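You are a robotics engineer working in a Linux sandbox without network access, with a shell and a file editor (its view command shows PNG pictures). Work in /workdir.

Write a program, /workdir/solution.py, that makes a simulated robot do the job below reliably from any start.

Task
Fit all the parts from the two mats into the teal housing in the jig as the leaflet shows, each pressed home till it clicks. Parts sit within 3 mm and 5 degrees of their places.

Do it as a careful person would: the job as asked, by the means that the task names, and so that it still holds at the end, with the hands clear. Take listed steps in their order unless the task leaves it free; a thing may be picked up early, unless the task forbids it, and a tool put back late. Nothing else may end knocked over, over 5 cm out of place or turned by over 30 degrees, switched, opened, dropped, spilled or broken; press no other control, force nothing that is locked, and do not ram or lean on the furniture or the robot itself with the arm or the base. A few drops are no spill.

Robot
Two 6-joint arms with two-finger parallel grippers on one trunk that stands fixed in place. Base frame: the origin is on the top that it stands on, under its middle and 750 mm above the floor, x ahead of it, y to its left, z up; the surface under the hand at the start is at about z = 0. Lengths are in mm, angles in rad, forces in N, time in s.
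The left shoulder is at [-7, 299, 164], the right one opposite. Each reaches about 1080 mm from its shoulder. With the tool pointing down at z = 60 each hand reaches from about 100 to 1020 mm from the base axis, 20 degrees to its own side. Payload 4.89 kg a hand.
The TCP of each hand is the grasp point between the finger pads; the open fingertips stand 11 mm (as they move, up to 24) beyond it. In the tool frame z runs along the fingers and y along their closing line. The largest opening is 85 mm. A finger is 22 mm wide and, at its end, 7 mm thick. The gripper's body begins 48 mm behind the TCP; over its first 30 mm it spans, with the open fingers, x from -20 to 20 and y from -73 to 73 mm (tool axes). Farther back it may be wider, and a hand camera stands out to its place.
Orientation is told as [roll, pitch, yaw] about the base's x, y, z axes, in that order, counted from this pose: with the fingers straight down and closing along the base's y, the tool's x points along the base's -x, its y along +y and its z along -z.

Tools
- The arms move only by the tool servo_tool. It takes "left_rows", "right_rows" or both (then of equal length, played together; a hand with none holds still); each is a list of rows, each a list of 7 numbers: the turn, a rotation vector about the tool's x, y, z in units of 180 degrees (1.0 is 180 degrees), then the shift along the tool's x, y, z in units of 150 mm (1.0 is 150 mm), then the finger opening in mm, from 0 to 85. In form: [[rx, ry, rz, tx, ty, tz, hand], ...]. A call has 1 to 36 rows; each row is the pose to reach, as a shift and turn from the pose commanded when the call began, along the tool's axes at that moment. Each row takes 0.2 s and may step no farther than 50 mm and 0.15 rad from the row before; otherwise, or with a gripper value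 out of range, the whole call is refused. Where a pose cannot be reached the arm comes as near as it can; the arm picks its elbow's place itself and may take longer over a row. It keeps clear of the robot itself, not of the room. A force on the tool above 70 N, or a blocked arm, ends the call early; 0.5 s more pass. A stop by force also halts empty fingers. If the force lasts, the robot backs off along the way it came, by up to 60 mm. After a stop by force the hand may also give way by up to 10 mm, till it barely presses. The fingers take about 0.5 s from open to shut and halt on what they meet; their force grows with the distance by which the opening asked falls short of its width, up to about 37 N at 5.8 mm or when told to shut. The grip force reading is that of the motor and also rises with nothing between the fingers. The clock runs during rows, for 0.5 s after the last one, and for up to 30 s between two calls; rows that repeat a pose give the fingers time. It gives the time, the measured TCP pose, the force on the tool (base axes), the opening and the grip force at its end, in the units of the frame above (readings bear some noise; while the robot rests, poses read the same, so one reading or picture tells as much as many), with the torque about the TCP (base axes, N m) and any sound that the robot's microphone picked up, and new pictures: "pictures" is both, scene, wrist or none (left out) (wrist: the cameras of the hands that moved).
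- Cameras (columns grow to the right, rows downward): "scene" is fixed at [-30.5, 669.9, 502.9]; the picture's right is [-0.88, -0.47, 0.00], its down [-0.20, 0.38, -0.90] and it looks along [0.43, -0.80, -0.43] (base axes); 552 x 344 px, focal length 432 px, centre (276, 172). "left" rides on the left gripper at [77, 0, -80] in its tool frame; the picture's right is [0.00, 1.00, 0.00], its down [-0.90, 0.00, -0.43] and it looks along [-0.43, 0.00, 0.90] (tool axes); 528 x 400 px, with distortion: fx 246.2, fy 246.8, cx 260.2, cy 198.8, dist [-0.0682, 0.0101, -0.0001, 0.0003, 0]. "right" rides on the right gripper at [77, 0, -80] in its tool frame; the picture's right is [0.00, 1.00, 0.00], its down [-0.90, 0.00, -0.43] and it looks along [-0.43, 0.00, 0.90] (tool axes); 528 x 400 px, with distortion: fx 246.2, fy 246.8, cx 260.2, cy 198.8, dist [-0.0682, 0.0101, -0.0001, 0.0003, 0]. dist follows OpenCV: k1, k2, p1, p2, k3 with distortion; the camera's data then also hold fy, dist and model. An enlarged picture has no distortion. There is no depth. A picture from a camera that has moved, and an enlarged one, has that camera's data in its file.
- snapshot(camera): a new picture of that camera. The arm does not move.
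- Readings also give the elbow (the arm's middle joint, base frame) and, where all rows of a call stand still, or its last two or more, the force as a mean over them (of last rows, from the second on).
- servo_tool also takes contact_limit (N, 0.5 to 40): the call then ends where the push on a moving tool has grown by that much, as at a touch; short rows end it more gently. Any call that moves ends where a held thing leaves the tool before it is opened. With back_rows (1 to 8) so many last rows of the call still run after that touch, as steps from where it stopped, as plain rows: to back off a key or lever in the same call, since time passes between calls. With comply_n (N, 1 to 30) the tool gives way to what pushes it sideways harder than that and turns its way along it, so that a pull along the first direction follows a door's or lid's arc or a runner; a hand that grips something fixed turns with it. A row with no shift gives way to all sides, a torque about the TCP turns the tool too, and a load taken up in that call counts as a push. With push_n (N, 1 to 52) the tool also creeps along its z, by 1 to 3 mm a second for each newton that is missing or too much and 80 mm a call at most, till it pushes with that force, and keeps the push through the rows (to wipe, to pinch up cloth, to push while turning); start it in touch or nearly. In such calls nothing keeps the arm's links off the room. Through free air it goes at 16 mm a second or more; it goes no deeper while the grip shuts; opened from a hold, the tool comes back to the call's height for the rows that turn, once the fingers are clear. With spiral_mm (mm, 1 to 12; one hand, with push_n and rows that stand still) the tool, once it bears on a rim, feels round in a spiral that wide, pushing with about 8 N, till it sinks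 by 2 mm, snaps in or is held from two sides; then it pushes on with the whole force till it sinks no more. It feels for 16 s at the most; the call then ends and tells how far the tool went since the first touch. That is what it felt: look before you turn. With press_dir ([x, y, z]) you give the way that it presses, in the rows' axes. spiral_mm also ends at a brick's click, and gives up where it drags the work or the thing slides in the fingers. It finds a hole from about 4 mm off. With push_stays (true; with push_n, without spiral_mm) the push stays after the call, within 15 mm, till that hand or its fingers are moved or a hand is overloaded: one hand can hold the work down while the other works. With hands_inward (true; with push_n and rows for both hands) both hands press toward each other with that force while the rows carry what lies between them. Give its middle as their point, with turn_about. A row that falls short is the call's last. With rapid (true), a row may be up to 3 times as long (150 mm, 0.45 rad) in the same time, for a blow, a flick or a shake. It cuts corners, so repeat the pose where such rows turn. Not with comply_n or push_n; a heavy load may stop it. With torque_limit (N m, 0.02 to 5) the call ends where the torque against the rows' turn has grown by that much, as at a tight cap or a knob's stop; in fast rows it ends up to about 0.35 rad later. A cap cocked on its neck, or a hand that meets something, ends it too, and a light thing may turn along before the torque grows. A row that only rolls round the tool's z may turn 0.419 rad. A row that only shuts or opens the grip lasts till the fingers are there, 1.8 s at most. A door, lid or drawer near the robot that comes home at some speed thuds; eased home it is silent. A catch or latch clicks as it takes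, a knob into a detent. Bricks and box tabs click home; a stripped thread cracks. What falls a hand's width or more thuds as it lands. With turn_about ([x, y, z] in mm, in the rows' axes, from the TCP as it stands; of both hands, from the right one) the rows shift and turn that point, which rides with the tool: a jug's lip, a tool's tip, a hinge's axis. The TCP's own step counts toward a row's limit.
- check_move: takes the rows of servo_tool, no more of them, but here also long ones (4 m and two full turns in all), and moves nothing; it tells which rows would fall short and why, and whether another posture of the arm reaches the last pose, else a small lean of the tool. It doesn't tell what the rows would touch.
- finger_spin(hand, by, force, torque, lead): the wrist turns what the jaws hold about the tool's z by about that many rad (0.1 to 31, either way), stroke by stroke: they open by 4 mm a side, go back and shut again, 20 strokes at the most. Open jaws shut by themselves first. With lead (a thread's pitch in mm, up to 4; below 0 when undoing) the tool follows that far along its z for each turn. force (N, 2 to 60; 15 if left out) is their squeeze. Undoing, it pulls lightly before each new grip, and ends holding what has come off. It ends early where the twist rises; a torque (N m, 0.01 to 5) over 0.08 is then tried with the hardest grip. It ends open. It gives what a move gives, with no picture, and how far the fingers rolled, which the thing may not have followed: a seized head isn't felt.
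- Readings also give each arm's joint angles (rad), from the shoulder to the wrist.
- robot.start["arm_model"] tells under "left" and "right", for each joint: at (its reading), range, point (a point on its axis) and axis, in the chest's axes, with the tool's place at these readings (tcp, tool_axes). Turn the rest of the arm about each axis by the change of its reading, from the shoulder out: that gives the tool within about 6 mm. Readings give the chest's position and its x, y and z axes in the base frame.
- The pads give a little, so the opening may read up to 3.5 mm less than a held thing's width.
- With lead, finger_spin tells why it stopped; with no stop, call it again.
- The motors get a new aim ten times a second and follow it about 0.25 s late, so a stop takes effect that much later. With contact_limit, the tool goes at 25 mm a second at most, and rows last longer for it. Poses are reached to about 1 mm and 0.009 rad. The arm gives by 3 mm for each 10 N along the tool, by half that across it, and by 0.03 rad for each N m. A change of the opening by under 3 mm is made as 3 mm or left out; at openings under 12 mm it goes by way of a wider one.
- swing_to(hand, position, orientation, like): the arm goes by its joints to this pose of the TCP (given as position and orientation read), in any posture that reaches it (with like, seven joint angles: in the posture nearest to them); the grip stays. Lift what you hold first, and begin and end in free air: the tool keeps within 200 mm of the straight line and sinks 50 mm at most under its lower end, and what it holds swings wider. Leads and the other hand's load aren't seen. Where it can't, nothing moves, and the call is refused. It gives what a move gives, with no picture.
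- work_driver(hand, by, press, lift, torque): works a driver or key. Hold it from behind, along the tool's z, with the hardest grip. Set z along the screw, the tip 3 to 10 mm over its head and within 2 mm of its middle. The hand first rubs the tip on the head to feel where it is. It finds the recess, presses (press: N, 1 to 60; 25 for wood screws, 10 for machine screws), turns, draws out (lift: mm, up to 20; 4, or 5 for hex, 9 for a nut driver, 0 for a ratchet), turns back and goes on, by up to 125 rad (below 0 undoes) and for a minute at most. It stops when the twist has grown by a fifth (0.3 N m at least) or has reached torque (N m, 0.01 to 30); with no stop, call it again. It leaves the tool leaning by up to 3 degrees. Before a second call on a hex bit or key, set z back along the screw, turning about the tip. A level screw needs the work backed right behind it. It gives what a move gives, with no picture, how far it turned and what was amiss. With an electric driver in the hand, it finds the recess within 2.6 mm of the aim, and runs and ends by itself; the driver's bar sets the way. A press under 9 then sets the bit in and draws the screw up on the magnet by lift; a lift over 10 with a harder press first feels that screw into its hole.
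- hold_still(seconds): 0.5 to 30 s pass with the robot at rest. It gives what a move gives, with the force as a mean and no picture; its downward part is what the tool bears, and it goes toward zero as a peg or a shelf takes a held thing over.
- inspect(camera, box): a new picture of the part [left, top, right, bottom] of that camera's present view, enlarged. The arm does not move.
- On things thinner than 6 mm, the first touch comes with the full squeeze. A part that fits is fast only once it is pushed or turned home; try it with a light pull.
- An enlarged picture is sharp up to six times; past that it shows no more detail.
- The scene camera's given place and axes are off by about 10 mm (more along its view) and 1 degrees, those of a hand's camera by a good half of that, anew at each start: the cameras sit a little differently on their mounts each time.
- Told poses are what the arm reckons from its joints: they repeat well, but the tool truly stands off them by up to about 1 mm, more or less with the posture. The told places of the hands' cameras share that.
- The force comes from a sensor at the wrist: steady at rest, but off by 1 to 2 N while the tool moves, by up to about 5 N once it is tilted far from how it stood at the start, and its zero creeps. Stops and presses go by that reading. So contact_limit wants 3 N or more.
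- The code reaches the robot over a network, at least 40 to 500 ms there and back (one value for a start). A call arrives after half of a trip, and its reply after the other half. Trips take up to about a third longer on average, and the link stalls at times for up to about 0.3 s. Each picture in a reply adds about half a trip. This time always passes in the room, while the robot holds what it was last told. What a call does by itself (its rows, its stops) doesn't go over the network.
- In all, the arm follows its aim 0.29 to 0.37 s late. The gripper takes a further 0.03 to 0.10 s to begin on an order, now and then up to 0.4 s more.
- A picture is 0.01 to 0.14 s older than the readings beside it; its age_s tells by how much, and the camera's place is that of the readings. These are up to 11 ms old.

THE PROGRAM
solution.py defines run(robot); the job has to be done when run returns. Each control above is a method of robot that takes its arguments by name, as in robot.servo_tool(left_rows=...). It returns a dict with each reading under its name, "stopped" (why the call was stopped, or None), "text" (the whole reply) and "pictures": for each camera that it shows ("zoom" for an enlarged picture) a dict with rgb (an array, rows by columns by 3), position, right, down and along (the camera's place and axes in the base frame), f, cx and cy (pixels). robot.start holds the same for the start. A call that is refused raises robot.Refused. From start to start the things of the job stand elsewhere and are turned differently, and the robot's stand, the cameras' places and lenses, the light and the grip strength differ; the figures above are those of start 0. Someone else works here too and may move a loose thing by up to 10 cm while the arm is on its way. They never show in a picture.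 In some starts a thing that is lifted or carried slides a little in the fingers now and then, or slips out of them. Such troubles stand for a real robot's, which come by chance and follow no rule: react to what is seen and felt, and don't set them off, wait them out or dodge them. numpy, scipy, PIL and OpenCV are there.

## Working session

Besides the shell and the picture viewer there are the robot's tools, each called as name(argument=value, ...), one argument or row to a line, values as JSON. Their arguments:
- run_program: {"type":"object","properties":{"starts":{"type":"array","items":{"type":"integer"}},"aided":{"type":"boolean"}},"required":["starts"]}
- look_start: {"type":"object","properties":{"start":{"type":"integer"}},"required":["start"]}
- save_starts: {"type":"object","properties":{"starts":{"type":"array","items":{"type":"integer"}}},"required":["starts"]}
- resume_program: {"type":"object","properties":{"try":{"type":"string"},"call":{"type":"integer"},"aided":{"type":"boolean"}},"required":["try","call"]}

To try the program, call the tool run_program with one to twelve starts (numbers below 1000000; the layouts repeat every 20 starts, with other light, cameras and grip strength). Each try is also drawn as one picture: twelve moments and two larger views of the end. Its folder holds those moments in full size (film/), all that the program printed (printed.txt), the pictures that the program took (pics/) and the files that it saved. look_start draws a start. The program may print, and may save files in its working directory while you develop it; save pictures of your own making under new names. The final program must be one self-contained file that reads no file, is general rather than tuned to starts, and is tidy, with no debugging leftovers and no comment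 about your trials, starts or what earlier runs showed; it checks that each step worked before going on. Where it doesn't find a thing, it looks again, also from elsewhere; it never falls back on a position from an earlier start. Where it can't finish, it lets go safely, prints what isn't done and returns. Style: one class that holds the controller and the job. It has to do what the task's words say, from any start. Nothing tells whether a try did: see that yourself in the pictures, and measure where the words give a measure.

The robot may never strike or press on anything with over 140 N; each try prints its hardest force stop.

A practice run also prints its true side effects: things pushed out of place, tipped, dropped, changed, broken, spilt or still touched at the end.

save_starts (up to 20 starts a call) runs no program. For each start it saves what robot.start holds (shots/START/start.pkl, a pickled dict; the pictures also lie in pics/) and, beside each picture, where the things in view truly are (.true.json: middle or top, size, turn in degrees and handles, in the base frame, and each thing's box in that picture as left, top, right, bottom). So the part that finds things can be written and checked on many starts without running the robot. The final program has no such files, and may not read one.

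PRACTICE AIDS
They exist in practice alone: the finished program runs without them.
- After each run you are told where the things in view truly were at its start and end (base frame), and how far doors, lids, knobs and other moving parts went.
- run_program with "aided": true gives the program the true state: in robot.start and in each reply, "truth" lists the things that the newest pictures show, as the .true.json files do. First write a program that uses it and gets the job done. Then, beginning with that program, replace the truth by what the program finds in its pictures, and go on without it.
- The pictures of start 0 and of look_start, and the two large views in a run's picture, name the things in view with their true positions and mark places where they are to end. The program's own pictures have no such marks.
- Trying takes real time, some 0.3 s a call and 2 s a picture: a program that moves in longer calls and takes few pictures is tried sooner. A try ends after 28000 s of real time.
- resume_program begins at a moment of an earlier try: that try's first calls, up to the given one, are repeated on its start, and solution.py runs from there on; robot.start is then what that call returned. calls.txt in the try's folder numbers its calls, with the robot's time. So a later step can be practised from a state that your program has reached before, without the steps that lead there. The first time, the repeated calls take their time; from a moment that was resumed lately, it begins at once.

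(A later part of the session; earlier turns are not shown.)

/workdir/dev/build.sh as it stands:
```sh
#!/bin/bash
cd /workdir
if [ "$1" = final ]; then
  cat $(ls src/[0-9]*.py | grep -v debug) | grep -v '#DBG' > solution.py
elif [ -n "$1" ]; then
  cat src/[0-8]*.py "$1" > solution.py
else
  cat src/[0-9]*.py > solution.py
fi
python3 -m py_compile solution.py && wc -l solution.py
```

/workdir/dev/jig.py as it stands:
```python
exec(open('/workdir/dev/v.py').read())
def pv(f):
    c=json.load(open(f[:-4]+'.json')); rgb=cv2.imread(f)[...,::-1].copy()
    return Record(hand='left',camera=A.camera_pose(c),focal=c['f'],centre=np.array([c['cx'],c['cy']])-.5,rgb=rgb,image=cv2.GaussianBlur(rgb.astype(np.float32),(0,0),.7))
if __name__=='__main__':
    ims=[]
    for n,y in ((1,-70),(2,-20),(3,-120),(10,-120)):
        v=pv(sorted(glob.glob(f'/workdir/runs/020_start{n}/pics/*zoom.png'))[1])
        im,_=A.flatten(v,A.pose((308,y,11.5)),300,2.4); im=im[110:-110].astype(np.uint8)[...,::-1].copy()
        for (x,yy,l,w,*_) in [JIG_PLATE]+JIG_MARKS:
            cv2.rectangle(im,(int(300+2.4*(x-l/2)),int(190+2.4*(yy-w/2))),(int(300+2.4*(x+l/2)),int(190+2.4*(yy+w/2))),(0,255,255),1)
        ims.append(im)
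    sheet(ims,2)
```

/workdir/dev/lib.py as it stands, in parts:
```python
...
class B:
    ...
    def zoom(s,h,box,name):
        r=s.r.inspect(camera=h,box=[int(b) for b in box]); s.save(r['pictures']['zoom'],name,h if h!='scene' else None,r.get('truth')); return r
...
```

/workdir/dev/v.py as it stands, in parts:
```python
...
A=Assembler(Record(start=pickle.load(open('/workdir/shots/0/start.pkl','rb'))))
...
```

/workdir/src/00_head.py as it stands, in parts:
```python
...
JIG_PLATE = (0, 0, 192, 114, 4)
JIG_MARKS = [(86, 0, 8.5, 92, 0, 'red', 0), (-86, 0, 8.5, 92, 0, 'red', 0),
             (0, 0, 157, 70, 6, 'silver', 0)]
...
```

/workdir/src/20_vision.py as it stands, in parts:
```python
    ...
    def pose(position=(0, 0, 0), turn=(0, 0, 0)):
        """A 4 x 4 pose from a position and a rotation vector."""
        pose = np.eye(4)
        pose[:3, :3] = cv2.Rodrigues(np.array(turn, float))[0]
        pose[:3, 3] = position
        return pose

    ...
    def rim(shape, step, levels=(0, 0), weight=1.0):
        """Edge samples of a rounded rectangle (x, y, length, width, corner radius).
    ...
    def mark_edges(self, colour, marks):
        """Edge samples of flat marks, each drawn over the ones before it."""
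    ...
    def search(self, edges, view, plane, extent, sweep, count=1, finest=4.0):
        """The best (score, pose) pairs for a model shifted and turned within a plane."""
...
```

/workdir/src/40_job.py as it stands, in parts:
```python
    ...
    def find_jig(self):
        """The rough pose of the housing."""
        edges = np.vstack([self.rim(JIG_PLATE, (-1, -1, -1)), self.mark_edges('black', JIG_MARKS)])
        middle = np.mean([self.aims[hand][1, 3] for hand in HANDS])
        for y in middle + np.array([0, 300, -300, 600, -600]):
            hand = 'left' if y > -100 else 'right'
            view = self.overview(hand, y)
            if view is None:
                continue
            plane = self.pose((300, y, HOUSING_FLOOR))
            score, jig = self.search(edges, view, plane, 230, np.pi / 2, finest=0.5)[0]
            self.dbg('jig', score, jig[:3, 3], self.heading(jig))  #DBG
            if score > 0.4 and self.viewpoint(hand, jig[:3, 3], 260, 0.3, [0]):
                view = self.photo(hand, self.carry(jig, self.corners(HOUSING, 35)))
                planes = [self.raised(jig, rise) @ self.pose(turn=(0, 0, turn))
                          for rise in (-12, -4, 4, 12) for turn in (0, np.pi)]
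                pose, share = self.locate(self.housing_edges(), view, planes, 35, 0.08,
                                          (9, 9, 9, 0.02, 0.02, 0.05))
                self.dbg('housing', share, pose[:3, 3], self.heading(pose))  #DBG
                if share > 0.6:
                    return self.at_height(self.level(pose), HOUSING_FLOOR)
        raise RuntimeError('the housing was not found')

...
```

```bash
cd /workdir && sed -i 's/self.rim(JIG_PLATE, (-1, -1, -1))/self.rim(JIG_PLATE, (1, 1, 1))/' src/40_job.py && python3 - <<'EOF'
__name__='x'
exec(open('/workdir/dev/jig.py').read())
edges = np.vstack([A.rim(JIG_PLATE, (1, 1, 1)), A.mark_edges('black', JIG_MARKS)])
for fin in (.5,.7):
  for n in (1,2,3,10):
    out=[]
    for f in sorted(glob.glob(f'/workdir/runs/020_start{n}/pics/*zoom.png')):
        v=pv(f); s,p=A.search(edges,v,A.pose((300,v.camera[1,3],11.5)),230,np.pi/2,finest=fin)[0]
        out.append('%.2f(%d,%d)'%(s,*p[:2,3]))
    print(n,*out)
EOF
```

```text
1 0.71(310,-79) 0.71(302,-66) 0.19(328,-722) 0.20(326,216) 0.25(270,-797)
2 0.67(308,-16) 0.68(304,-8) 0.23(256,-210) 0.25(328,629) 0.29(262,-744)
3 0.70(310,-133) 0.74(306,-116) 0.28(302,-798) 0.25(346,44) 0.31(284,-842)
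10 0.68(314,-116) 0.72(310,-119) 0.27(306,-776) 0.21(250,151) 0.32(290,-827)
1 0.66(310,-78) 0.69(300,-68) 0.17(327,-721) 0.19(324,220) 0.22(270,-798)
2 0.63(307,-17) 0.64(302,-6) 0.20(257,-208) 0.22(328,629) 0.26(261,-745)
3 0.66(310,-131) 0.70(305,-117) 0.24(284,-838) 0.22(345,45) 0.29(277,-841)
10 0.64(312,-115) 0.67(308,-119) 0.23(305,-777) 0.19(248,152) 0.30(292,-827)
```

```bash
cd /workdir && sed -i 's/if score > 0.4 and self.viewpoint/if score > 0.45 and self.viewpoint/' src/40_job.py && dev/build.sh
```

```text
1060 solution.py
```

run_program(
  starts=[1,2,3,10,13,16],
)

```text
start 1: the program ran to its end; ended at 1630 s after 909 calls; force stops 0; side effects: none; picture: runs/021_start1/film.png
truly, at the start (base frame, mm): main camera middle [416.0, 91.0, 15.0], turned -92.0 degrees; wide-angle camera middle [418.0, 145.0, 14.0], turned -92.0 degrees; earpiece speaker middle [419.0, 197.0, 14.0], turned -92.0 degrees; selfie camera middle [421.0, 245.0, 14.0], turned -92.0 degrees; headphone socket middle [343.0, 249.0, 14.0], turned -92.0 degrees; mainboard middle [416.0, -244.0, 13.0], turned -89.0 degrees; battery pack middle [328.0, 104.0, 14.0], turned -92.0 degrees; side key module middle [331.0, -279.0, 13.0], turned -89.0 degrees; aerial module middle [332.0, -327.0, 13.0], turned -89.0 degrees; buzzer motor middle [234.0, 153.0, 13.0], turned -92.0 degrees; loudspeaker middle [232.0, 97.0, 14.0], turned -92.0 degrees; charging board middle [226.0, -249.0, 14.0], turned -89.0 degrees; card reader middle [418.0, -312.0, 12.0], turned -89.0 degrees; shield can middle [419.0, -366.0, 12.0], turned -89.0 degrees; charging coil middle [341.0, 188.0, 12.0], turned -92.0 degrees; link board middle [320.0, -231.0, 12.0], turned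 -89.0 degrees
truly, at the end (base frame, mm): battery pack middle [301.0, -62.0, 14.0], turned -90.0 degrees; aerial module middle [281.0, -98.0, 13.0], turned -91.0 degrees; buzzer motor middle [255.0, -45.0, 14.0], turned -91.0 degrees; loudspeaker middle [239.0, -48.0, 14.0], turned -89.0 degrees; charging board middle [245.0, -85.0, 14.0], turned -90.0 degrees; charging coil middle [303.0, -63.0, 18.0], turned -90.0 degrees; link board middle [301.0, -98.0, 17.0], turned -90.0 degrees; long cover plate middle [239.0, -70.0, 18.0], turned -90.0 degrees
deg[0.5 0.2 7.9]
  lies [ 0.2  -0.56  2.7 ] deg[0.6 0.2 7.8] miss 3.57
  poke [-2.   0.  23.7] 0.00 24
  slid [0.33 0.02 2.52] deg[-0.   0.3 -0.2] [-0.2  1.2  3.8] 
  look #163 c804 0.96 [377.55 -80.04  21.44] deg[-0.3 -1.   6.6]
  lies [ 0.26 -0.22  2.68] deg[-0.3 -1.   6.5] miss 2.95
  poke [-2.   0.  23.7] 0.00 24
  slid [0.42 0.42 2.29] deg[ 0.1 -0.1  0.1] [-0.7  0.4  3.7] 
  look #164 c813 0.96 [377.43 -80.02  21.5 ] deg[-0.2 -0.7  6.2]
  lies [ 0.14 -0.19  2.74] deg[-0.1 -0.8  6.1] miss 2.68
  poke [-2.   0.  23.7] 0.00 24
  slid [0.01 0.39 2.37] deg[-0.   0.2 -0.2] [-1.1  1.   4.2] 
  look #165 c822 0.96 [377.57 -80.37  21.41] deg[-0.1 -1.   6. ]
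  lies [ 0.28 -0.54  2.65] deg[-0.1 -1.1  6. ] miss 2.90
  poke [-2.   0.  23.7] 0.00 24
  slid [-0.73  0.21  0.2 ] deg[-0.1 -0.   0. ] [-1.3  0.4  2.2] 
  look #166 c831 0.96 [377.55 -80.1   21.33] deg[ 0.6 -1.5  3.5]
  lies [ 0.26 -0.27  2.57] deg[ 0.6 -1.5  3.5] miss 1.75
  poke [ 0.   0.  23.6] 0.00 0
   settle 0 [-0.03 -0.    0.14]
  press 2.4:1 2.2:5 2.1:8 2.0:10 1.9:15 1.9:17 1.7:22 1.7:25 1.6:27 c843
  look #167 c847 1.00 [377.76 -80.7   21.15] deg[ 1.2 -0.8  3.4]
  lies [ 0.47 -0.88  2.39] deg[ 1.3 -0.9  3.3] miss 2.22
  poke [-2.   0.  23.7] 0.00 24
  slid [-0.25  0.17  2.  ] deg[-0.2  0.1 -0.2] [-0.7  0.1  3.9] 
  poke [ 0.   0.  23.6] 0.00 0
   settle 0 [ 0.17  0.02 -0.26]
  press 1.7:-0 1.4:2 1.2:5 0.8:9 0.6:11 0.5:14 -0.3:16snap c864
  look #168 c868 1.00 [377.62 -80.54  19.23] deg[-0.4 -0.2 -0.9]
  lies [ 0.33 -0.71  0.47] deg[-0.3 -0.2 -0.9] miss 1.10
RESULT short cover True
== long cover 1557.40 c868
  peaks 0.85(236,230) 0.49(233,-322) 0.47(457,-3)
  look #169 c873 1.00 [236.11 230.83  12.91] deg[ 0.1  0.9 -1.8]
  again #170 c876 1.00 [235.69 231.03  12.67] deg[ 0.3  0.7 -1.6]
  both [236.16 230.97  11.85] 10.65 [  2.07  13.73 -30.12] 0.86 grasp [ 0.    0.   14.17] 62.00
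   settle 1 [ 0.19  0.03 -0.19]
  grip 62.10 26.00 [-0.8, 0.5, 1.5]
  inhand #171 c884 0.96 [0.25 0.2  0.65] deg[ 1.7 -0.1 -0.1]
  lower 8.02 None
   settle 3 [ 0.1  -0.05 -0.  ]
  release [ 0.12 -0.06  8.02] deg[0.  0.3 0.2] [-1.1, 0.2, 1.2]
  look #172 c893 1.00 [238.98 -70.55  20.54] deg[0.3 1.6 0. ]
  lies [ 0.6  -0.55  1.69] deg[ 0.4  1.6 -0. ] miss 0.84
  poke [ 0.   0.  23.6] 0.00 0
   settle 0 [-0.    0.46 -0.25]
  press 2.7:0 1.3:2 1.1:6 0.9:8 0.6:14 0.4:16 -0.2:17snap c903
  look #173 c907 1.00 [238.54 -70.52  19.02] deg[0.5 0.6 0. ]
  lies [ 0.16 -0.51  0.17] deg[ 0.5  0.5 -0. ] miss 0.55
RESULT long cover True

start 2: the program ran to its end; ended at 1889 s after 1181 calls; force stops 0; side effects: none; picture: runs/021_start2/film.png
truly, at the start (base frame, mm): main camera middle [414.0, 160.0, 15.0], turned -80.0 degrees; wide-angle camera middle [405.0, 213.0, 14.0], turned -80.0 degrees; earpiece speaker middle [396.0, 265.0, 14.0], turned -80.0 degrees; selfie camera middle [388.0, 312.0, 14.0], turned -80.0 degrees; mainboard middle [351.0, -163.0, 13.0], turned -82.0 degrees; battery pack middle [325.0, 155.0, 14.0], turned -80.0 degrees; side key module middle [270.0, -206.0, 13.0], turned -82.0 degrees; aerial module middle [276.0, -254.0, 13.0], turned -82.0 degrees; buzzer motor middle [223.0, 185.0, 13.0], turned -80.0 degrees; loudspeaker middle [232.0, 130.0, 14.0], turned -80.0 degrees; card reader middle [360.0, -231.0, 12.0], turned -82.0 degrees; shield can middle [367.0, -284.0, 12.0], turned -82.0 degrees; charging coil middle [321.0, 240.0, 12.0], turned -80.0 degrees; link board middle [254.0, -160.0, 12.0], turned -82.0 degrees; long cover plate middle [210.0, 262.0, 12.0], turned -80.0 degrees; leaflet middle [614.0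, -20.0, 133.0], turned -90.0 degrees
truly, at the end (base frame, mm): main camera middle [375.0, 4.0, 15.0], turned -90.0 degrees; wide-angle camera middle [405.0, 213.0, 14.0], turned -80.0 degrees; earpiece speaker middle [396.0, 265.0, 14.0], turned -80.0 degrees; selfie camera middle [388.0, 312.0, 14.0], turned -80.0 degrees; mainboard middle [354.0, -31.0, 13.0], turned -90.0 degrees; battery pack middle [301.0, -12.0, 14.0], turned -90.0 degrees; aerial module middle [281.0, -48.0, 13.0], turned -90.0 degrees; buzzer motor middle [255.0, 5.0, 14.0], turned -89.0 degrees; loudspeaker middle [239.0, 2.0, 14.0], turned -91.0 degrees; charging board middle [245.0, -35.0, 14.0], turned -90.0 degrees; card reader middle [360.0, -231.0, 12.0], turned -82.0 degrees; shield can middle [354.0, -36.0, 17.0], turned -90.0 degrees; charging coil middle [303.0, -12.0, 18.0], turned -90.0 degrees; link board middle [301.0, -48.0, 17.0], turned -90.0 degrees; short cover plate middle [378.0, -30.0, 18.0], turned -91.0 degrees; long cover plate middle [239.0, -20.0, 18.0], turned -90.0 degrees
rip 8.70 16.30 [-0.7, 0.7, -0.4]
  inhand #283 c1079 0.89 [0.14 0.03 0.11] deg[10.4 -0.4  0.2]
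  lower 8.23 None
   settle 2 [ 0.09 -0.19 -0.36]
  release [ 0.09 -0.16  7.86] deg[-0.1 -0.1  0. ] [-0.4, 0.5, -0.3]
  look #284 c1087 1.00 [302.68 -47.85  18.15] deg[ 0.2 -0.8 -0.1]
  lies [ 1.23 -0.42  1.13] deg[ 0.  -0.8 -0.1] miss 1.35
  poke [ 0.   0.  23.6] 0.00 0
   settle 0 [-0.03 -0.01 -0.22]
  press 2.2:0 1.2:2 1.0:6 0.9:8 0.7:11 -0.4:13snap c1096
  look #285 c1100 1.00 [302.18 -47.34  16.87] deg[-0.  -0.6 -0.1]
  lies [ 0.73  0.08 -0.16] deg[-0.1 -0.5 -0.1] miss 0.76
RESULT link board True
== short cover 1751.50 c1100
  peaks 0.93(180,-268) 0.57(212,254) 0.53(373,-50)
  look #286 c1106 1.00 [ 180.26 -268.31   12.63] deg[-0.3 -2.8  7.5]
  again #287 c1109 1.00 [ 180.03 -267.71   12.99] deg[ 0.7 -0.4  7.6]
  both [ 180.22 -268.32   11.85] 10.65 [  4.    -3.26 132.21] 0.85 grasp [ 0.    0.   20.12] 19.30
   settle 0 [ 0.15  0.11 -0.08]
  grip 19.10 14.60 [-0.2, -0.5, 0.0]
  inhand #288 c1116 0.85 [ 0.73 -0.62  1.66] deg[ 0.7 -4.8  0.2]
  lower 8.71 None
   settle 6 [ 0.06  0.35 -0.02]
  release [0.08 0.38 8.68] deg[-0.1  0.2  0.2] [-0.9, -0.6, -0.5]
  look #289 c1128 1.00 [378.71 -29.72  19.91] deg[ 1.  -1.2 -0.7]
  lies [ 0.26 -0.42  1.75] deg[ 0.9 -1.2 -0.7] miss 0.74
  poke [ 0.   0.  23.6] 0.00 0
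   settle 0 [-0.13  0.1  -0.16]
  press 2.2:-0 1.2:2 1.0:6 0.9:8 0.6:13 0.4:15 -0.5:18snap c1138
  look #290 c1142 1.00 [378.81 -29.76  18.96] deg[ 1.2 -1.9 -0.6]
  lies [ 0.36 -0.46  0.8 ] deg[ 1.2 -1.9 -0.5] miss 0.78
RESULT short cover True
== long cover 1819.80 c1142
  peaks 0.86(211,262) 0.58(374,-50) 0.52(339,-50)
  look #291 c1148 1.00 [211.33 261.94  13.2 ] deg[0.3 2.2 9.5]
  again #292 c1151 1.00 [211.54 262.15  13.56] deg[0.5 0.7 9.7]
  both [211.28 262.03  14.02] 12.82 [  0.78   7.7  165.4 ] 0.86 grasp [ 0.    0.   14.17] 62.00
   settle 0 [-0.24 -0.16  0.06]
  grip 62.10 16.70 [0.0, 0.2, 0.0]
  inhand #293 c1158 1.00 [ 0.45 -0.26 -0.02] deg[-1.6 -0.   0.1]
  lower 6.92 None
   settle 1 [ 0.07 -0.26 -0.02]
  release [ 0.07 -0.23  6.9 ] deg[-0.1 -0.   0.2] [-0.2, 0.4, 0.1]
  look #294 c1165 1.00 [240.6  -20.71  20.62] deg[ 0.6  1.2 -0. ]
  lies [ 0.6  -0.79  1.58] deg[ 0.5  1.2 -0. ] miss 0.99
  poke [ 0.   0.  23.6] 0.00 0
   settle 1 [-0.15  0.4  -0.15]
  press 2.7:0 1.8:2 1.6:5 1.4:8 0.8:14 0.1:15snap c1175
  look #295 c1179 1.00 [240.27 -20.52  19.29] deg[0.6 0.2 0.1]
  lies [ 0.27 -0.6   0.24] deg[0.5 0.3 0.1] miss 0.70
RESULT long cover True

start 3: the program ran to its end; ended at 1151 s after 853 calls; force stops 0; side effects: none; picture: runs/021_start3/film.png
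truly, at the start (base frame, mm): main camera middle [390.0, 18.0, 15.0], turned -95.0 degrees; wide-angle camera middle [395.0, 71.0, 14.0], turned -95.0 degrees; earpiece speaker middle [400.0, 123.0, 14.0], turned -95.0 degrees; selfie camera middle [404.0, 171.0, 14.0], turned -95.0 degrees; headphone socket middle [327.0, 180.0, 14.0], turned -95.0 degrees; mainboard middle [386.0, -297.0, 13.0], turned -100.0 degrees; battery pack middle [303.0, 36.0, 14.0], turned -95.0 degrees; side key module middle [296.0, -313.0, 13.0], turned -100.0 degrees; aerial module middle [287.0, -361.0, 13.0], turned -100.0 degrees; buzzer motor middle [212.0, 90.0, 13.0], turned -95.0 degrees; loudspeaker middle [207.0, 35.0, 14.0], turned -95.0 degrees; charging board middle [199.0, -264.0, 14.0], turned -100.0 degrees; card reader middle [374.0, -364.0, 12.0], turned -100.0 degrees; shield can middle [365.0, -417.0, 12.0], turned -100.0 degrees; charging coil middle [321.0, 118.0, 12.0], turned -95.0 degrees; link board middle [295.0, -264.0, 12.0], turned -100.0 degrees
truly, at the end (base frame, mm): main camera middle [375.0, -96.0, 15.0], turned -92.0 degrees; wide-angle camera middle [354.0, -96.0, 15.0], turned -90.0 degrees; earpiece speaker middle [380.0, -119.0, 14.0], turned -90.0 degrees; selfie camera middle [380.0, -137.0, 14.0], turned -90.0 degrees; headphone socket middle [378.0, -149.0, 14.0], turned -90.0 degrees; mainboard middle [354.0, -131.0, 13.0], turned -90.0 degrees; battery pack middle [301.0, -112.0, 14.0], turned -90.0 degrees; side key module middle [319.0, -148.0, 13.0], turned -90.0 degrees; aerial module middle [281.0, -148.0, 13.0], turned -89.0 degrees; buzzer motor middle [255.0, -95.0, 14.0], turned -90.0 degrees; loudspeaker middle [239.0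, -98.0, 14.0], turned -91.0 degrees; charging board middle [245.0, -135.0, 14.0], turned -90.0 degrees; card reader middle [374.0, -364.0, 12.0], turned -100.0 degrees; shield can middle [354.0, -136.0, 17.0], turned -91.0 degrees; charging coil middle [303.0, -112.0, 18.0], turned -90.0 degrees; link board middle [301.0, -148.0, 17.0], turned -90.0 degrees
49 0.95 [ 299.9  -147.79   17.28] deg[-0.2  0.1 -1.8]
  lies [ 0.57 -0.66  1.24] deg[-0.1 -0.1 -1.8] miss 2.29
  poke [ 0.   0.  23.6] 0.00 0
  slid [-0.08  0.12 -0.1 ] deg[ 0.  -0.2  0.1] [-0.3  0.5  2.9] 
  look #144 c758 0.95 [ 299.58 -147.23   17.08] deg[ 0.4  0.3 -0.1]
  lies [ 0.25 -0.1   1.03] deg[ 0.4  0.1 -0. ] miss 0.28
  poke [ 0.   0.  23.6] 0.00 0
   settle 0 [-0.03 -0.12 -0.15]
  press 2.0:0 1.2:3 1.0:6 0.9:8 -0.2:11snap c766
  look #145 c770 0.75 [ 299.62 -148.05   16.02] deg[0.3 0.5 1. ]
  lies [ 0.29 -0.92 -0.03] deg[0.4 0.3 1. ] miss 1.86
RESULT link board True
== short cover 1025.40 c770
  peaks 0.92(189,-344) 0.56(216,158) 0.54(441,-62)
  look #146 c776 1.00 [ 189.61 -345.24   12.51] deg[  0.   -2.7 -10. ]
  again #147 c779 0.99 [ 189.79 -344.62   13.49] deg[  0.7  -0.5 -10. ]
  both [ 189.69 -345.25   12.42] 11.22 [   1.11   -3.24 -176.31] 0.96 grasp [ 0.    0.   20.12] 19.30
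   settle 2 [ 0.24 -0.04 -0.27]
  grip 19.20 14.80 [-0.8, -0.8, -0.5]
  inhand #148 c788 0.85 [0.28 1.74 1.14] deg[0.7 3.4 0.3]
  lower 7.28 None
   settle 5 [0.11 0.05 0.04]
  release [0.07 0.06 7.31] deg[-0.1 -0.3  0. ] [-0.1, -0.4, 0.0]
  look #149 c799 1.00 [ 376.17 -129.98   20.1 ] deg[ 1.3 -0.4 -1. ]
  lies [-0.69 -0.39  1.91] deg[ 1.2 -0.5 -1.1] miss 1.24
  poke [ 0.   0.  23.6] 0.00 0
   settle 0 [0.26 0.26 0.31]
  press 2.6:1 1.7:3 1.5:6 1.2:10 1.2:12 1.1:14 0.1:17snap c809
  look #150 c813 1.00 [ 376.7  -130.25   18.88] deg[ 1.3 -0.3 -0.9]
  lies [-0.15 -0.66  0.68] deg[ 1.2 -0.4 -1.1] miss 0.99
RESULT short cover True
== long cover 1092.30 c813
  peaks 0.85(217,168) 0.54(367,-88) 0.52(190,-335)
  look #151 c816 1.00 [218.21 168.16  12.21] deg[ 0.2  1.3 -5.3]
  again #152 c819 1.00 [218.28 168.26  12.21] deg[ 0.3  0.8 -5. ]
  both [218.2  168.24  12.33] 11.13 [ -0.12  11.81 -91.19] 1.00 grasp [ 0.    0.   14.17] 62.00
   settle 1 [-0.21 -0.02  0.02]
  grip 62.00 16.40 [-1.2, -0.6, -0.4]
  inhand #153 c827 1.00 [0.35 0.05 0.52] deg[-2.4  0.2  0.1]
  lower 7.98 None
   settle 3 [-0.03  0.02 -0.23]
  release [-0.04  0.02  7.75] deg[ 0.1 -0.1 -0.1] [-1.3, -1.0, 0.2]
  look #154 c836 0.97 [ 238.19 -120.4    19.72] deg[ 0.6  2.4 -0.3]
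  lies [ 0.26 -0.51  1.32] deg[ 0.6  2.3 -0.4] miss 0.76
  poke [ 0.   0.  23.6] 0.00 0
   settle 0 [-0.17 -0.46 -0.3 ]
  press 2.4:1 1.6:2 1.4:5 1.3:7 0.7:12 0.6:14 -0.1:16snap c846
  look #155 c850 1.00 [ 238.27 -120.08   18.75] deg[ 0.4  1.  -0.3]
  lies [ 0.35 -0.19  0.36] deg[ 0.3  0.9 -0.5] miss 0.66
RESULT long cover True

start 10: the program ran to its end; ended at 1526 s after 1022 calls; force stops 0; side effects: none; picture: runs/021_start10/film.png
truly, at the start (base frame, mm): main camera middle [360.0, 50.0, 15.0], turned -78.0 degrees; mainboard middle [387.0, -283.0, 13.0], turned -74.0 degrees; battery pack middle [272.0, 41.0, 14.0], turned -78.0 degrees; side key module middle [313.0, -338.0, 13.0], turned -74.0 degrees; aerial module middle [327.0, -384.0, 13.0], turned -74.0 degrees; loudspeaker middle [180.0, 11.0, 14.0], turned -78.0 degrees; charging board middle [205.0, -336.0, 14.0], turned -74.0 degrees; card reader middle [406.0, -348.0, 12.0], turned -74.0 degrees; shield can middle [421.0, -400.0, 12.0], turned -74.0 degrees; charging coil middle [264.0, 125.0, 12.0], turned -78.0 degrees; link board middle [290.0, -294.0, 12.0], turned -74.0 degrees; short cover plate middle [233.0, -413.0, 12.0], turned -74.0 degrees; long cover plate middle [152.0, 142.0, 12.0], turned -78.0 degrees; leaflet middle [614.0, -120.0, 133.0], turned -90.0 degrees; scuffed housing middle [473.0, -120.0, 5.0], turned 3.0 degrees; teal housing middle [308.0, -120.0, 15.0], turned -90.0 degrees
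truly, at the end (base frame, mm): main camera middle [360.0, 50.0, 15.0], turned -78.0 degrees; mainboard middle [354.0, -131.0, 13.0], turned -90.0 degrees; battery pack middle [301.0, -112.0, 14.0], turned -90.0 degrees; side key module middle [319.0, -148.0, 13.0], turned -90.0 degrees; aerial module middle [281.0, -148.0, 13.0], turned -89.0 degrees; buzzer motor middle [255.0, -95.0, 14.0], turned -90.0 degrees; loudspeaker middle [239.0, -98.0, 14.0], turned -90.0 degrees; charging board middle [245.0, -135.0, 14.0], turned -90.0 degrees; card reader middle [354.0, -119.0, 17.0], turned -89.0 degrees; shield can middle [421.0, -400.0, 12.0], turned -74.0 degrees; charging coil middle [303.0, -112.0, 18.0], turned -90.0 degrees; link board middle [301.0, -148.0, 17.0], turned -90.0 degrees; short cover plate middle [378.0, -130.0, 18.0], turned -91.0 degrees; long cover plate middle [239.0, -120.0, 18.0], turned -90.0 degrees
ook #217 c918 0.91 [ 298.66 -150.14   17.22] deg[-0.6 -0.  -2.8]
  lies [-1.11 -2.14  1.09] deg[-0.5  0.  -2.8] miss 4.79
  poke [ 0.   1.  23.6] 0.00 0
  slid [ 0.14 -0.75  0.1 ] deg[ 0.1 -0.1 -0. ] [-2.8 -2.2  2.8] 
  look #218 c927 0.98 [ 300.99 -147.52   17.74] deg[0.2 0.4 0.3]
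  lies [1.22 0.47 1.61] deg[0.2 0.4 0.3] miss 1.43
  poke [ 0.   0.  23.6] 0.00 0
   settle 0 [0.03 0.15 0.27]
  press 2.1:0 1.5:1 1.2:6 1.0:9 0.6:12 -0.2:15snap c936
  look #219 c940 1.00 [ 300.73 -147.5    16.81] deg[-0.6  0.8  0.4]
  lies [0.96 0.5  0.69] deg[-0.5  0.9  0.4] miss 1.28
RESULT link board True
== short cover 1403.10 c940
  peaks 0.92(233,-413) 0.56(155,131) 0.48(245,37)
  look #220 c946 0.97 [ 233.84 -413.62   13.02] deg[ 0.9 -1.  16.2]
  again #221 c949 1.00 [ 233.63 -413.14   13.73] deg[ 0.7 -0.1 16.2]
  both [ 233.8  -413.59   12.89] 11.69 [  3.86  -2.88 283.96] 0.95 grasp [ 0.    0.   20.12] 19.30
   settle 1 [ 0.1  -0.29  0.22]
  grip 19.20 17.40 [-0.2, -1.3, 0.3]
  inhand #222 c957 0.79 [-0.77  0.79  0.97] deg[ 0.3 -2.9 -0.3]
  lower 7.27 None
   settle 4 [ 0.21  0.24 -0.17]
  release [0.2  0.22 7.1 ] deg[ 0.  -0.2  0.2] [-0.6, -1.2, -0.9]
  look #223 c967 0.97 [ 378.78 -129.95   20.35] deg[ 1.7  1.4 -0.7]
  lies [0.64 0.78 1.77] deg[ 1.8  1.5 -0.6] miss 1.24
  poke [ 0.   0.  23.6] 0.00 0
   settle 3 [-0.19 -0.22 -0.18]
  press 2.4:0 1.4:2 1.2:5 0.9:10 0.6:12 0.5:14 -0.3:15snap c980
  look #224 c984 1.00 [ 378.57 -130.49   19.39] deg[ 1.6  1.3 -0.6]
  lies [0.43 0.24 0.81] deg[ 1.7  1.3 -0.6] miss 0.73
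RESULT short cover True
== long cover 1472.30 c984
  peaks 0.84(153,141) 0.50(230,-404) 0.47(241,-73)
  look #225 c987 1.00 [152.82 141.26  12.89] deg[-0.3  0.6 12.1]
  again #226 c990 1.00 [152.42 140.96  12.89] deg[ 0.1  0.5 12.2]
  both [152.82 141.06  12.22] 11.02 [ -0.67   8.54 211.33] 0.90 grasp [ 0.    0.   14.17] 62.00
   settle 1 [-0.14  0.05 -0.26]
  grip 62.10 19.20 [0.2, -0.1, -0.1]
  inhand #227 c998 1.00 [ 0.21 -0.74  0.51] deg[-1.8 -0.1 -0. ]
  lower 7.97 None
   settle 1 [-0.02  0.05 -0.03]
  release [0.   0.04 7.94] deg[-0.1  0.2  0. ] [-0.1, -0.6, 0.0]
  look #228 c1005 0.99 [ 239.82 -120.79   20.24] deg[0.4 1.4 0. ]
  lies [ 0.58 -0.19  1.8 ] deg[0.5 1.4 0.1] miss 0.66
  poke [ 0.   0.  23.6] 0.00 0
   settle 0 [ 0.42  0.1  -0.24]
  press 2.3:0 1.5:2 1.4:5 1.1:10 0.9:12 0.7:14 -0.0:17snap c1015
  look #229 c1019 1.00 [ 239.77 -120.8    19.12] deg[ 0.1  1.1 -0. ]
  lies [ 0.52 -0.2   0.68] deg[0.2 1.2 0. ] miss 0.58
RESULT long cover True

start 13: the program ran to its end; ended at 1475 s after 972 calls; force stops 0; side effects: none; picture: runs/021_start13/film.png
truly, at the start (base frame, mm): main camera middle [423.0, 274.0, 15.0], turned -57.0 degrees; wide-angle camera middle [393.0, 319.0, 14.0], turned -57.0 degrees; earpiece speaker middle [365.0, 363.0, 14.0], turned -57.0 degrees; mainboard middle [358.0, -122.0, 13.0], turned -69.0 degrees; battery pack middle [344.0, 234.0, 14.0], turned -57.0 degrees; side key module middle [289.0, -183.0, 13.0], turned -69.0 degrees; aerial module middle [306.0, -227.0, 13.0], turned -69.0 degrees; buzzer motor middle [238.0, 220.0, 13.0], turned -57.0 degrees; loudspeaker middle [269.0, 173.0, 14.0], turned -57.0 degrees; charging board middle [180.0, -189.0, 14.0], turned -69.0 degrees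; card reader middle [382.0, -186.0, 12.0], turned -69.0 degrees; shield can middle [401.0, -236.0, 12.0], turned -69.0 degrees; charging coil middle [306.0, 310.0, 12.0], turned -57.0 degrees; link board middle [262.0, -141.0, 12.0], turned -69.0 degrees; short cover plate middle [215.0, -264.0, 12.0], turned -69.0 degrees; long cover plate middle [196.0, 285.0, 12.0], turned -57.0 degrees
truly, at the end (base frame, mm): main camera middle [423.0, 274.0, 15.0], turned -57.0 degrees; wide-angle camera middle [354.0, 54.0, 15.0], turned -90.0 degrees; mainboard middle [354.0, 19.0, 13.0], turned -90.0 degrees; battery pack middle [301.0, 38.0, 14.0], turned -90.0 degrees; aerial module middle [281.0, 2.0, 13.0], turned -91.0 degrees; buzzer motor middle [255.0, 55.0, 14.0], turned -90.0 degrees; loudspeaker middle [239.0, 52.0, 14.0], turned -90.0 degrees; charging board middle [245.0, 15.0, 14.0], turned -89.0 degrees; card reader middle [354.0, 31.0, 17.0], turned -88.0 degrees; shield can middle [354.0, 15.0, 17.0], turned -90.0 degrees; charging coil middle [303.0, 38.0, 18.0], turned -89.0 degrees; link board middle [301.0, 3.0, 17.0], turned -90.0 degrees; short cover plate middle [378.0, 20.0, 18.0], turned -90.0 degrees; long cover plate middle [239.0, 30.0, 18.0], turned -89.0 degrees
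.61] deg[-0.1  0.2 -0.1] [-0.4, 0.5, 0.1]
  look #170 c870 0.98 [301.68   3.16  17.93] deg[-0.2  0.1 -0.4]
  lies [0.79 0.83 1.23] deg[-0.2  0.1 -0.4] miss 1.43
  poke [ 0.   0.  23.6] 0.00 0
  slid [-0.3  -0.17  0.  ] deg[-0.1 -0.1  0.4] [0.5 0.5 2.3] 
  look #171 c879 0.89 [301.04   2.66  18.36] deg[-0.3 -0.4  0. ]
  lies [0.15 0.32 1.66] deg[-0.3 -0.4  0.1] miss 0.42
  poke [ 0.   0.  23.6] 0.00 0
   settle 1 [-0.39 -0.03  0.1 ]
  press 2.5:0 1.3:2 1.1:6 0.9:8 0.8:11 -0.5:12snap c889
  look #172 c893 1.00 [301.69   2.58  17.01] deg[-0.6  0.7  0.2]
  lies [0.81 0.25 0.31] deg[-0.6  0.7  0.2] miss 0.93
RESULT link board True
== short cover 1351.20 c893
  peaks 0.93(216,-264) 0.58(201,277) 0.50(447,99)
  look #173 c899 1.00 [ 214.85 -263.8    12.86] deg[ 0.2 -1.2 20.8]
  again #174 c902 0.97 [ 214.91 -263.02   13.94] deg[ 0.8 -0.4 20.9]
  both [ 215.05 -263.71   12.76] 11.56 [ -3.67  -5.97 365.9 ] 0.54 grasp [ 0.    0.   20.12] 19.30
   settle 1 [-0.12  0.12 -0.28]
  grip 19.20 17.60 [-1.0, -0.4, -0.6]
  inhand #175 c910 0.86 [ 0.21 -0.12  1.4 ] deg[ 0.2 -4.3  0.1]
  lower 8.55 None
   settle 1 [0.15 0.13 0.3 ]
  release [0.13 0.15 8.86] deg[-0.2 -0.2 -0. ] [-0.8, -0.2, -0.3]
  look #176 c917 1.00 [378.45  21.07  20.24] deg[ 0.4 -0.1  0. ]
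  lies [0.54 0.62 1.61] deg[ 0.4 -0.1 -0. ] miss 0.82
  poke [ 0.   0.  23.6] 0.00 0
   settle 0 [-0.22  0.09  0.16]
  press 2.7:0 1.7:2 1.5:5 1.3:8 0.9:12 -0.0:13snap c926
  look #177 c930 1.00 [378.47  20.66  19.21] deg[ 0.7 -0.   0. ]
  lies [0.55 0.2  0.57] deg[ 0.7  0.  -0. ] miss 0.60
RESULT short cover True
== long cover 1406.60 c930
  peaks 0.86(196,285) 0.52(212,-257) 0.48(330,212)
  look #178 c936 1.00 [196.28 285.11  12.9 ] deg[-0.1  1.3 33.2]
  again #179 c939 1.00 [196.1  285.04  12.83] deg[ 0.1  0.8 33.4]
  both [196.27 285.14  12.52] 11.32 [ -1.92  12.88 580.46] 1.00 grasp [ 0.    0.   14.17] 62.00
   settle 3 [ 0.04 -0.31  0.2 ]
  grip 61.90 16.20 [0.5, 0.1, 0.2]
  inhand #180 c949 1.00 [ 0.39 -0.39  1.28] deg[-2.8  0.   0. ]
  lower 8.83 None
   settle 1 [ 0.01  0.14 -0.03]
  release [0.02 0.13 8.79] deg[ 0.1  0.1 -0.1] [0.0, -0.1, -0.7]
  look #181 c956 1.00 [239.71  29.95  19.92] deg[0.6 1.5 0.4]
  lies [0.26 0.09 1.2 ] deg[0.6 1.5 0.4] miss 0.51
  poke [ 0.   0.  23.6] 0.00 0
   settle 1 [-0.2   0.29  0.18]
  press 2.0:-0 1.7:3 1.5:5 1.0:11 0.8:13 -0.1:14snap c966
  look #182 c970 1.00 [239.67  29.81  18.77] deg[0.7 0.1 0.4]
  lies [ 0.22 -0.05  0.05] deg[0.7 0.1 0.5] miss 0.50
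RESULT long cover True

start 16: the program ran to its end; ended at 1576 s after 1019 calls; force stops 0; side effects: none; picture: runs/021_start16/film.png
truly, at the start (base frame, mm): main camera middle [342.0, 151.0, 15.0], turned -101.0 degrees; wide-angle camera middle [352.0, 205.0, 14.0], turned -101.0 degrees; mainboard middle [447.0, -170.0, 13.0], turned -100.0 degrees; battery pack middle [258.0, 178.0, 14.0], turned -101.0 degrees; side key module middle [357.0, -186.0, 13.0], turned -100.0 degrees; aerial module middle [348.0, -233.0, 13.0], turned -100.0 degrees; loudspeaker middle [161.0, 186.0, 14.0], turned -101.0 degrees; charging board middle [261.0, -135.0, 14.0], turned -100.0 degrees; card reader middle [435.0, -237.0, 12.0], turned -100.0 degrees; shield can middle [425.0, -290.0, 12.0], turned -100.0 degrees; charging coil middle [283.0, 258.0, 12.0], turned -101.0 degrees; link board middle [356.0, -137.0, 12.0], turned -100.0 degrees; short cover plate middle [252.0, -217.0, 12.0], turned -100.0 degrees; long cover plate middle [186.0, 317.0, 12.0], turned -101.0 degrees; leaflet middle [614.0, 30.0, 133.0], turned -90.0 degrees; parts mat middle [345.0, -216.0, 6.0], turned -100.0 degrees
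truly, at the end (base frame, mm): main camera middle [375.0, 54.0, 15.0], turned -90.0 degrees; wide-angle camera middle [352.0, 205.0, 14.0], turned -101.0 degrees; mainboard middle [354.0, 19.0, 13.0], turned -90.0 degrees; battery pack middle [301.0, 38.0, 14.0], turned -90.0 degrees; aerial module middle [281.0, 3.0, 13.0], turned -90.0 degrees; buzzer motor middle [255.0, 55.0, 14.0], turned -90.0 degrees; loudspeaker middle [239.0, 53.0, 14.0], turned -90.0 degrees; charging board middle [245.0, 16.0, 14.0], turned -91.0 degrees; card reader middle [435.0, -237.0, 12.0], turned -100.0 degrees; shield can middle [354.0, 15.0, 17.0], turned -90.0 degrees; charging coil middle [303.0, 38.0, 18.0], turned -90.0 degrees; link board middle [301.0, 3.0, 17.0], turned -90.0 degrees; short cover plate middle [378.0, 20.0, 18.0], turned -91.0 degrees; long cover plate middle [239.0, 30.0, 18.0], turned -90.0 degrees
  look #209 c922 1.00 [300.28   2.03  17.56] deg[-0.7 -1.   0.2]
  lies [ 0.32 -0.33  0.94] deg[-0.7 -1.1  0.1] miss 0.52
  poke [ 0.   0.  23.6] 0.00 0
   settle 0 [ 0.11 -0.11 -0.22]
  press 1.9:0 1.3:2 1.1:5 0.9:8 0.4:13 -0.4:14snap c931
  look #210 c935 0.98 [300.03   2.02  16.68] deg[0.9 0.4 0.4]
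  lies [ 0.08 -0.34  0.06] deg[0.9 0.3 0.3] miss 0.57
RESULT link board True
== short cover 1463.10 c935
  peaks 0.90(250,-217) 0.61(367,55) 0.56(240,55)
  look #211 c938 0.99 [ 251.12 -217.24   12.67] deg[ -0.2  -2.  -10.3]
  again #212 c941 1.00 [ 251.34 -217.38   12.64] deg[  0.1  -0.1 -10.3]
  both [ 251.08 -217.3    13.02] 11.82 [  -1.21   -2.14 -180.94] 0.95 grasp [ 0.    0.   18.15] 42.00
   settle 2 [-0.34  0.09 -0.02]
  grip 42.20 11.50 [-0.1, 0.6, 0.6]
  inhand #213 c950 0.99 [ 0.62  0.04 -0.77] deg[-0.  -0.4  0.1]
  lower 5.35 None
   settle 0 [-0.05  0.23  0.08]
  release [-0.05  0.24  5.43] deg[-0.2  0.1 -0. ] [0.1, 0.2, 0.8]
  look #214 c956 0.99 [376.9   19.37  20.25] deg[ 0.1 -2.5 -1.5]
  lies [-0.46 -0.73  1.79] deg[ 0.1 -2.6 -1.6] miss 1.46
  poke [-2.   0.  23.7] 0.00 24
  slid [-0.24  0.73  0.5 ] deg[ 0.1  0.  -0. ] [-0.3  0.6  3.3] 
  look #215 c965 0.96 [376.94  19.77  20.26] deg[ 0.3 -3.6 -0.2]
  lies [-0.41 -0.33  1.8 ] deg[ 0.3 -3.7 -0.4] miss 0.71
  poke [ 0.   0.  23.6] 0.00 0
   settle 0 [-0.05 -0.5   0.25]
  press 2.1:0 1.7:2 1.3:6 1.1:8 0.8:13 0.8:14 0.1:16snap c975
  look #216 c979 0.99 [377.08  20.03  19.44] deg[-1.3 -0.9 -0.2]
  lies [-0.27 -0.06  0.98] deg[-1.3 -1.  -0.4] miss 0.43
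RESULT short cover True
== long cover 1520.10 c979
  peaks 0.84(187,318) 0.59(370,53) 0.50(251,-208)
  look #217 c984 1.00 [185.99 317.01  13.06] deg[  0.    0.8 -10.6]
  again #218 c987 1.00 [185.8  316.98  12.57] deg[  0.3   0.7 -10.4]
  both [186.04 316.95  12.2 ] 11.00 [   2.96   11.9  -183.57] 0.90 grasp [ 0.    0.   14.17] 62.00
   settle 1 [-0.08 -0.16 -0.31]
  grip 61.90 13.00 [-0.3, 0.4, 0.8]
  inhand #219 c995 0.99 [ 0.46 -0.2   0.25] deg[-1.7  0.2  0.1]
  lower 7.83 None
   settle 3 [ 0.06 -0.27 -0.17]
  release [ 0.05 -0.27  7.66] deg[ 0.  -0.   0.2] [0.1, 0.9, 0.7]
  look #220 c1004 0.95 [238.23  30.    20.1 ] deg[0.4 1.6 0.1]
  lies [-0.19  0.34  1.36] deg[ 0.4  1.5 -0. ] miss 0.41
  poke [ 0.   0.  23.6] 0.00 0
   settle 0 [-0.17  0.23  0.15]
  press 2.8:0 1.7:2 1.4:6 1.3:8 0.7:13 -0.1:15snap c1013
  look #221 c1017 1.00 [238.64  30.11  18.84] deg[0.7 0.6 0.2]
  lies [0.22 0.44 0.09] deg[0.7 0.4 0. ] miss 0.50
RESULT long cover True
```

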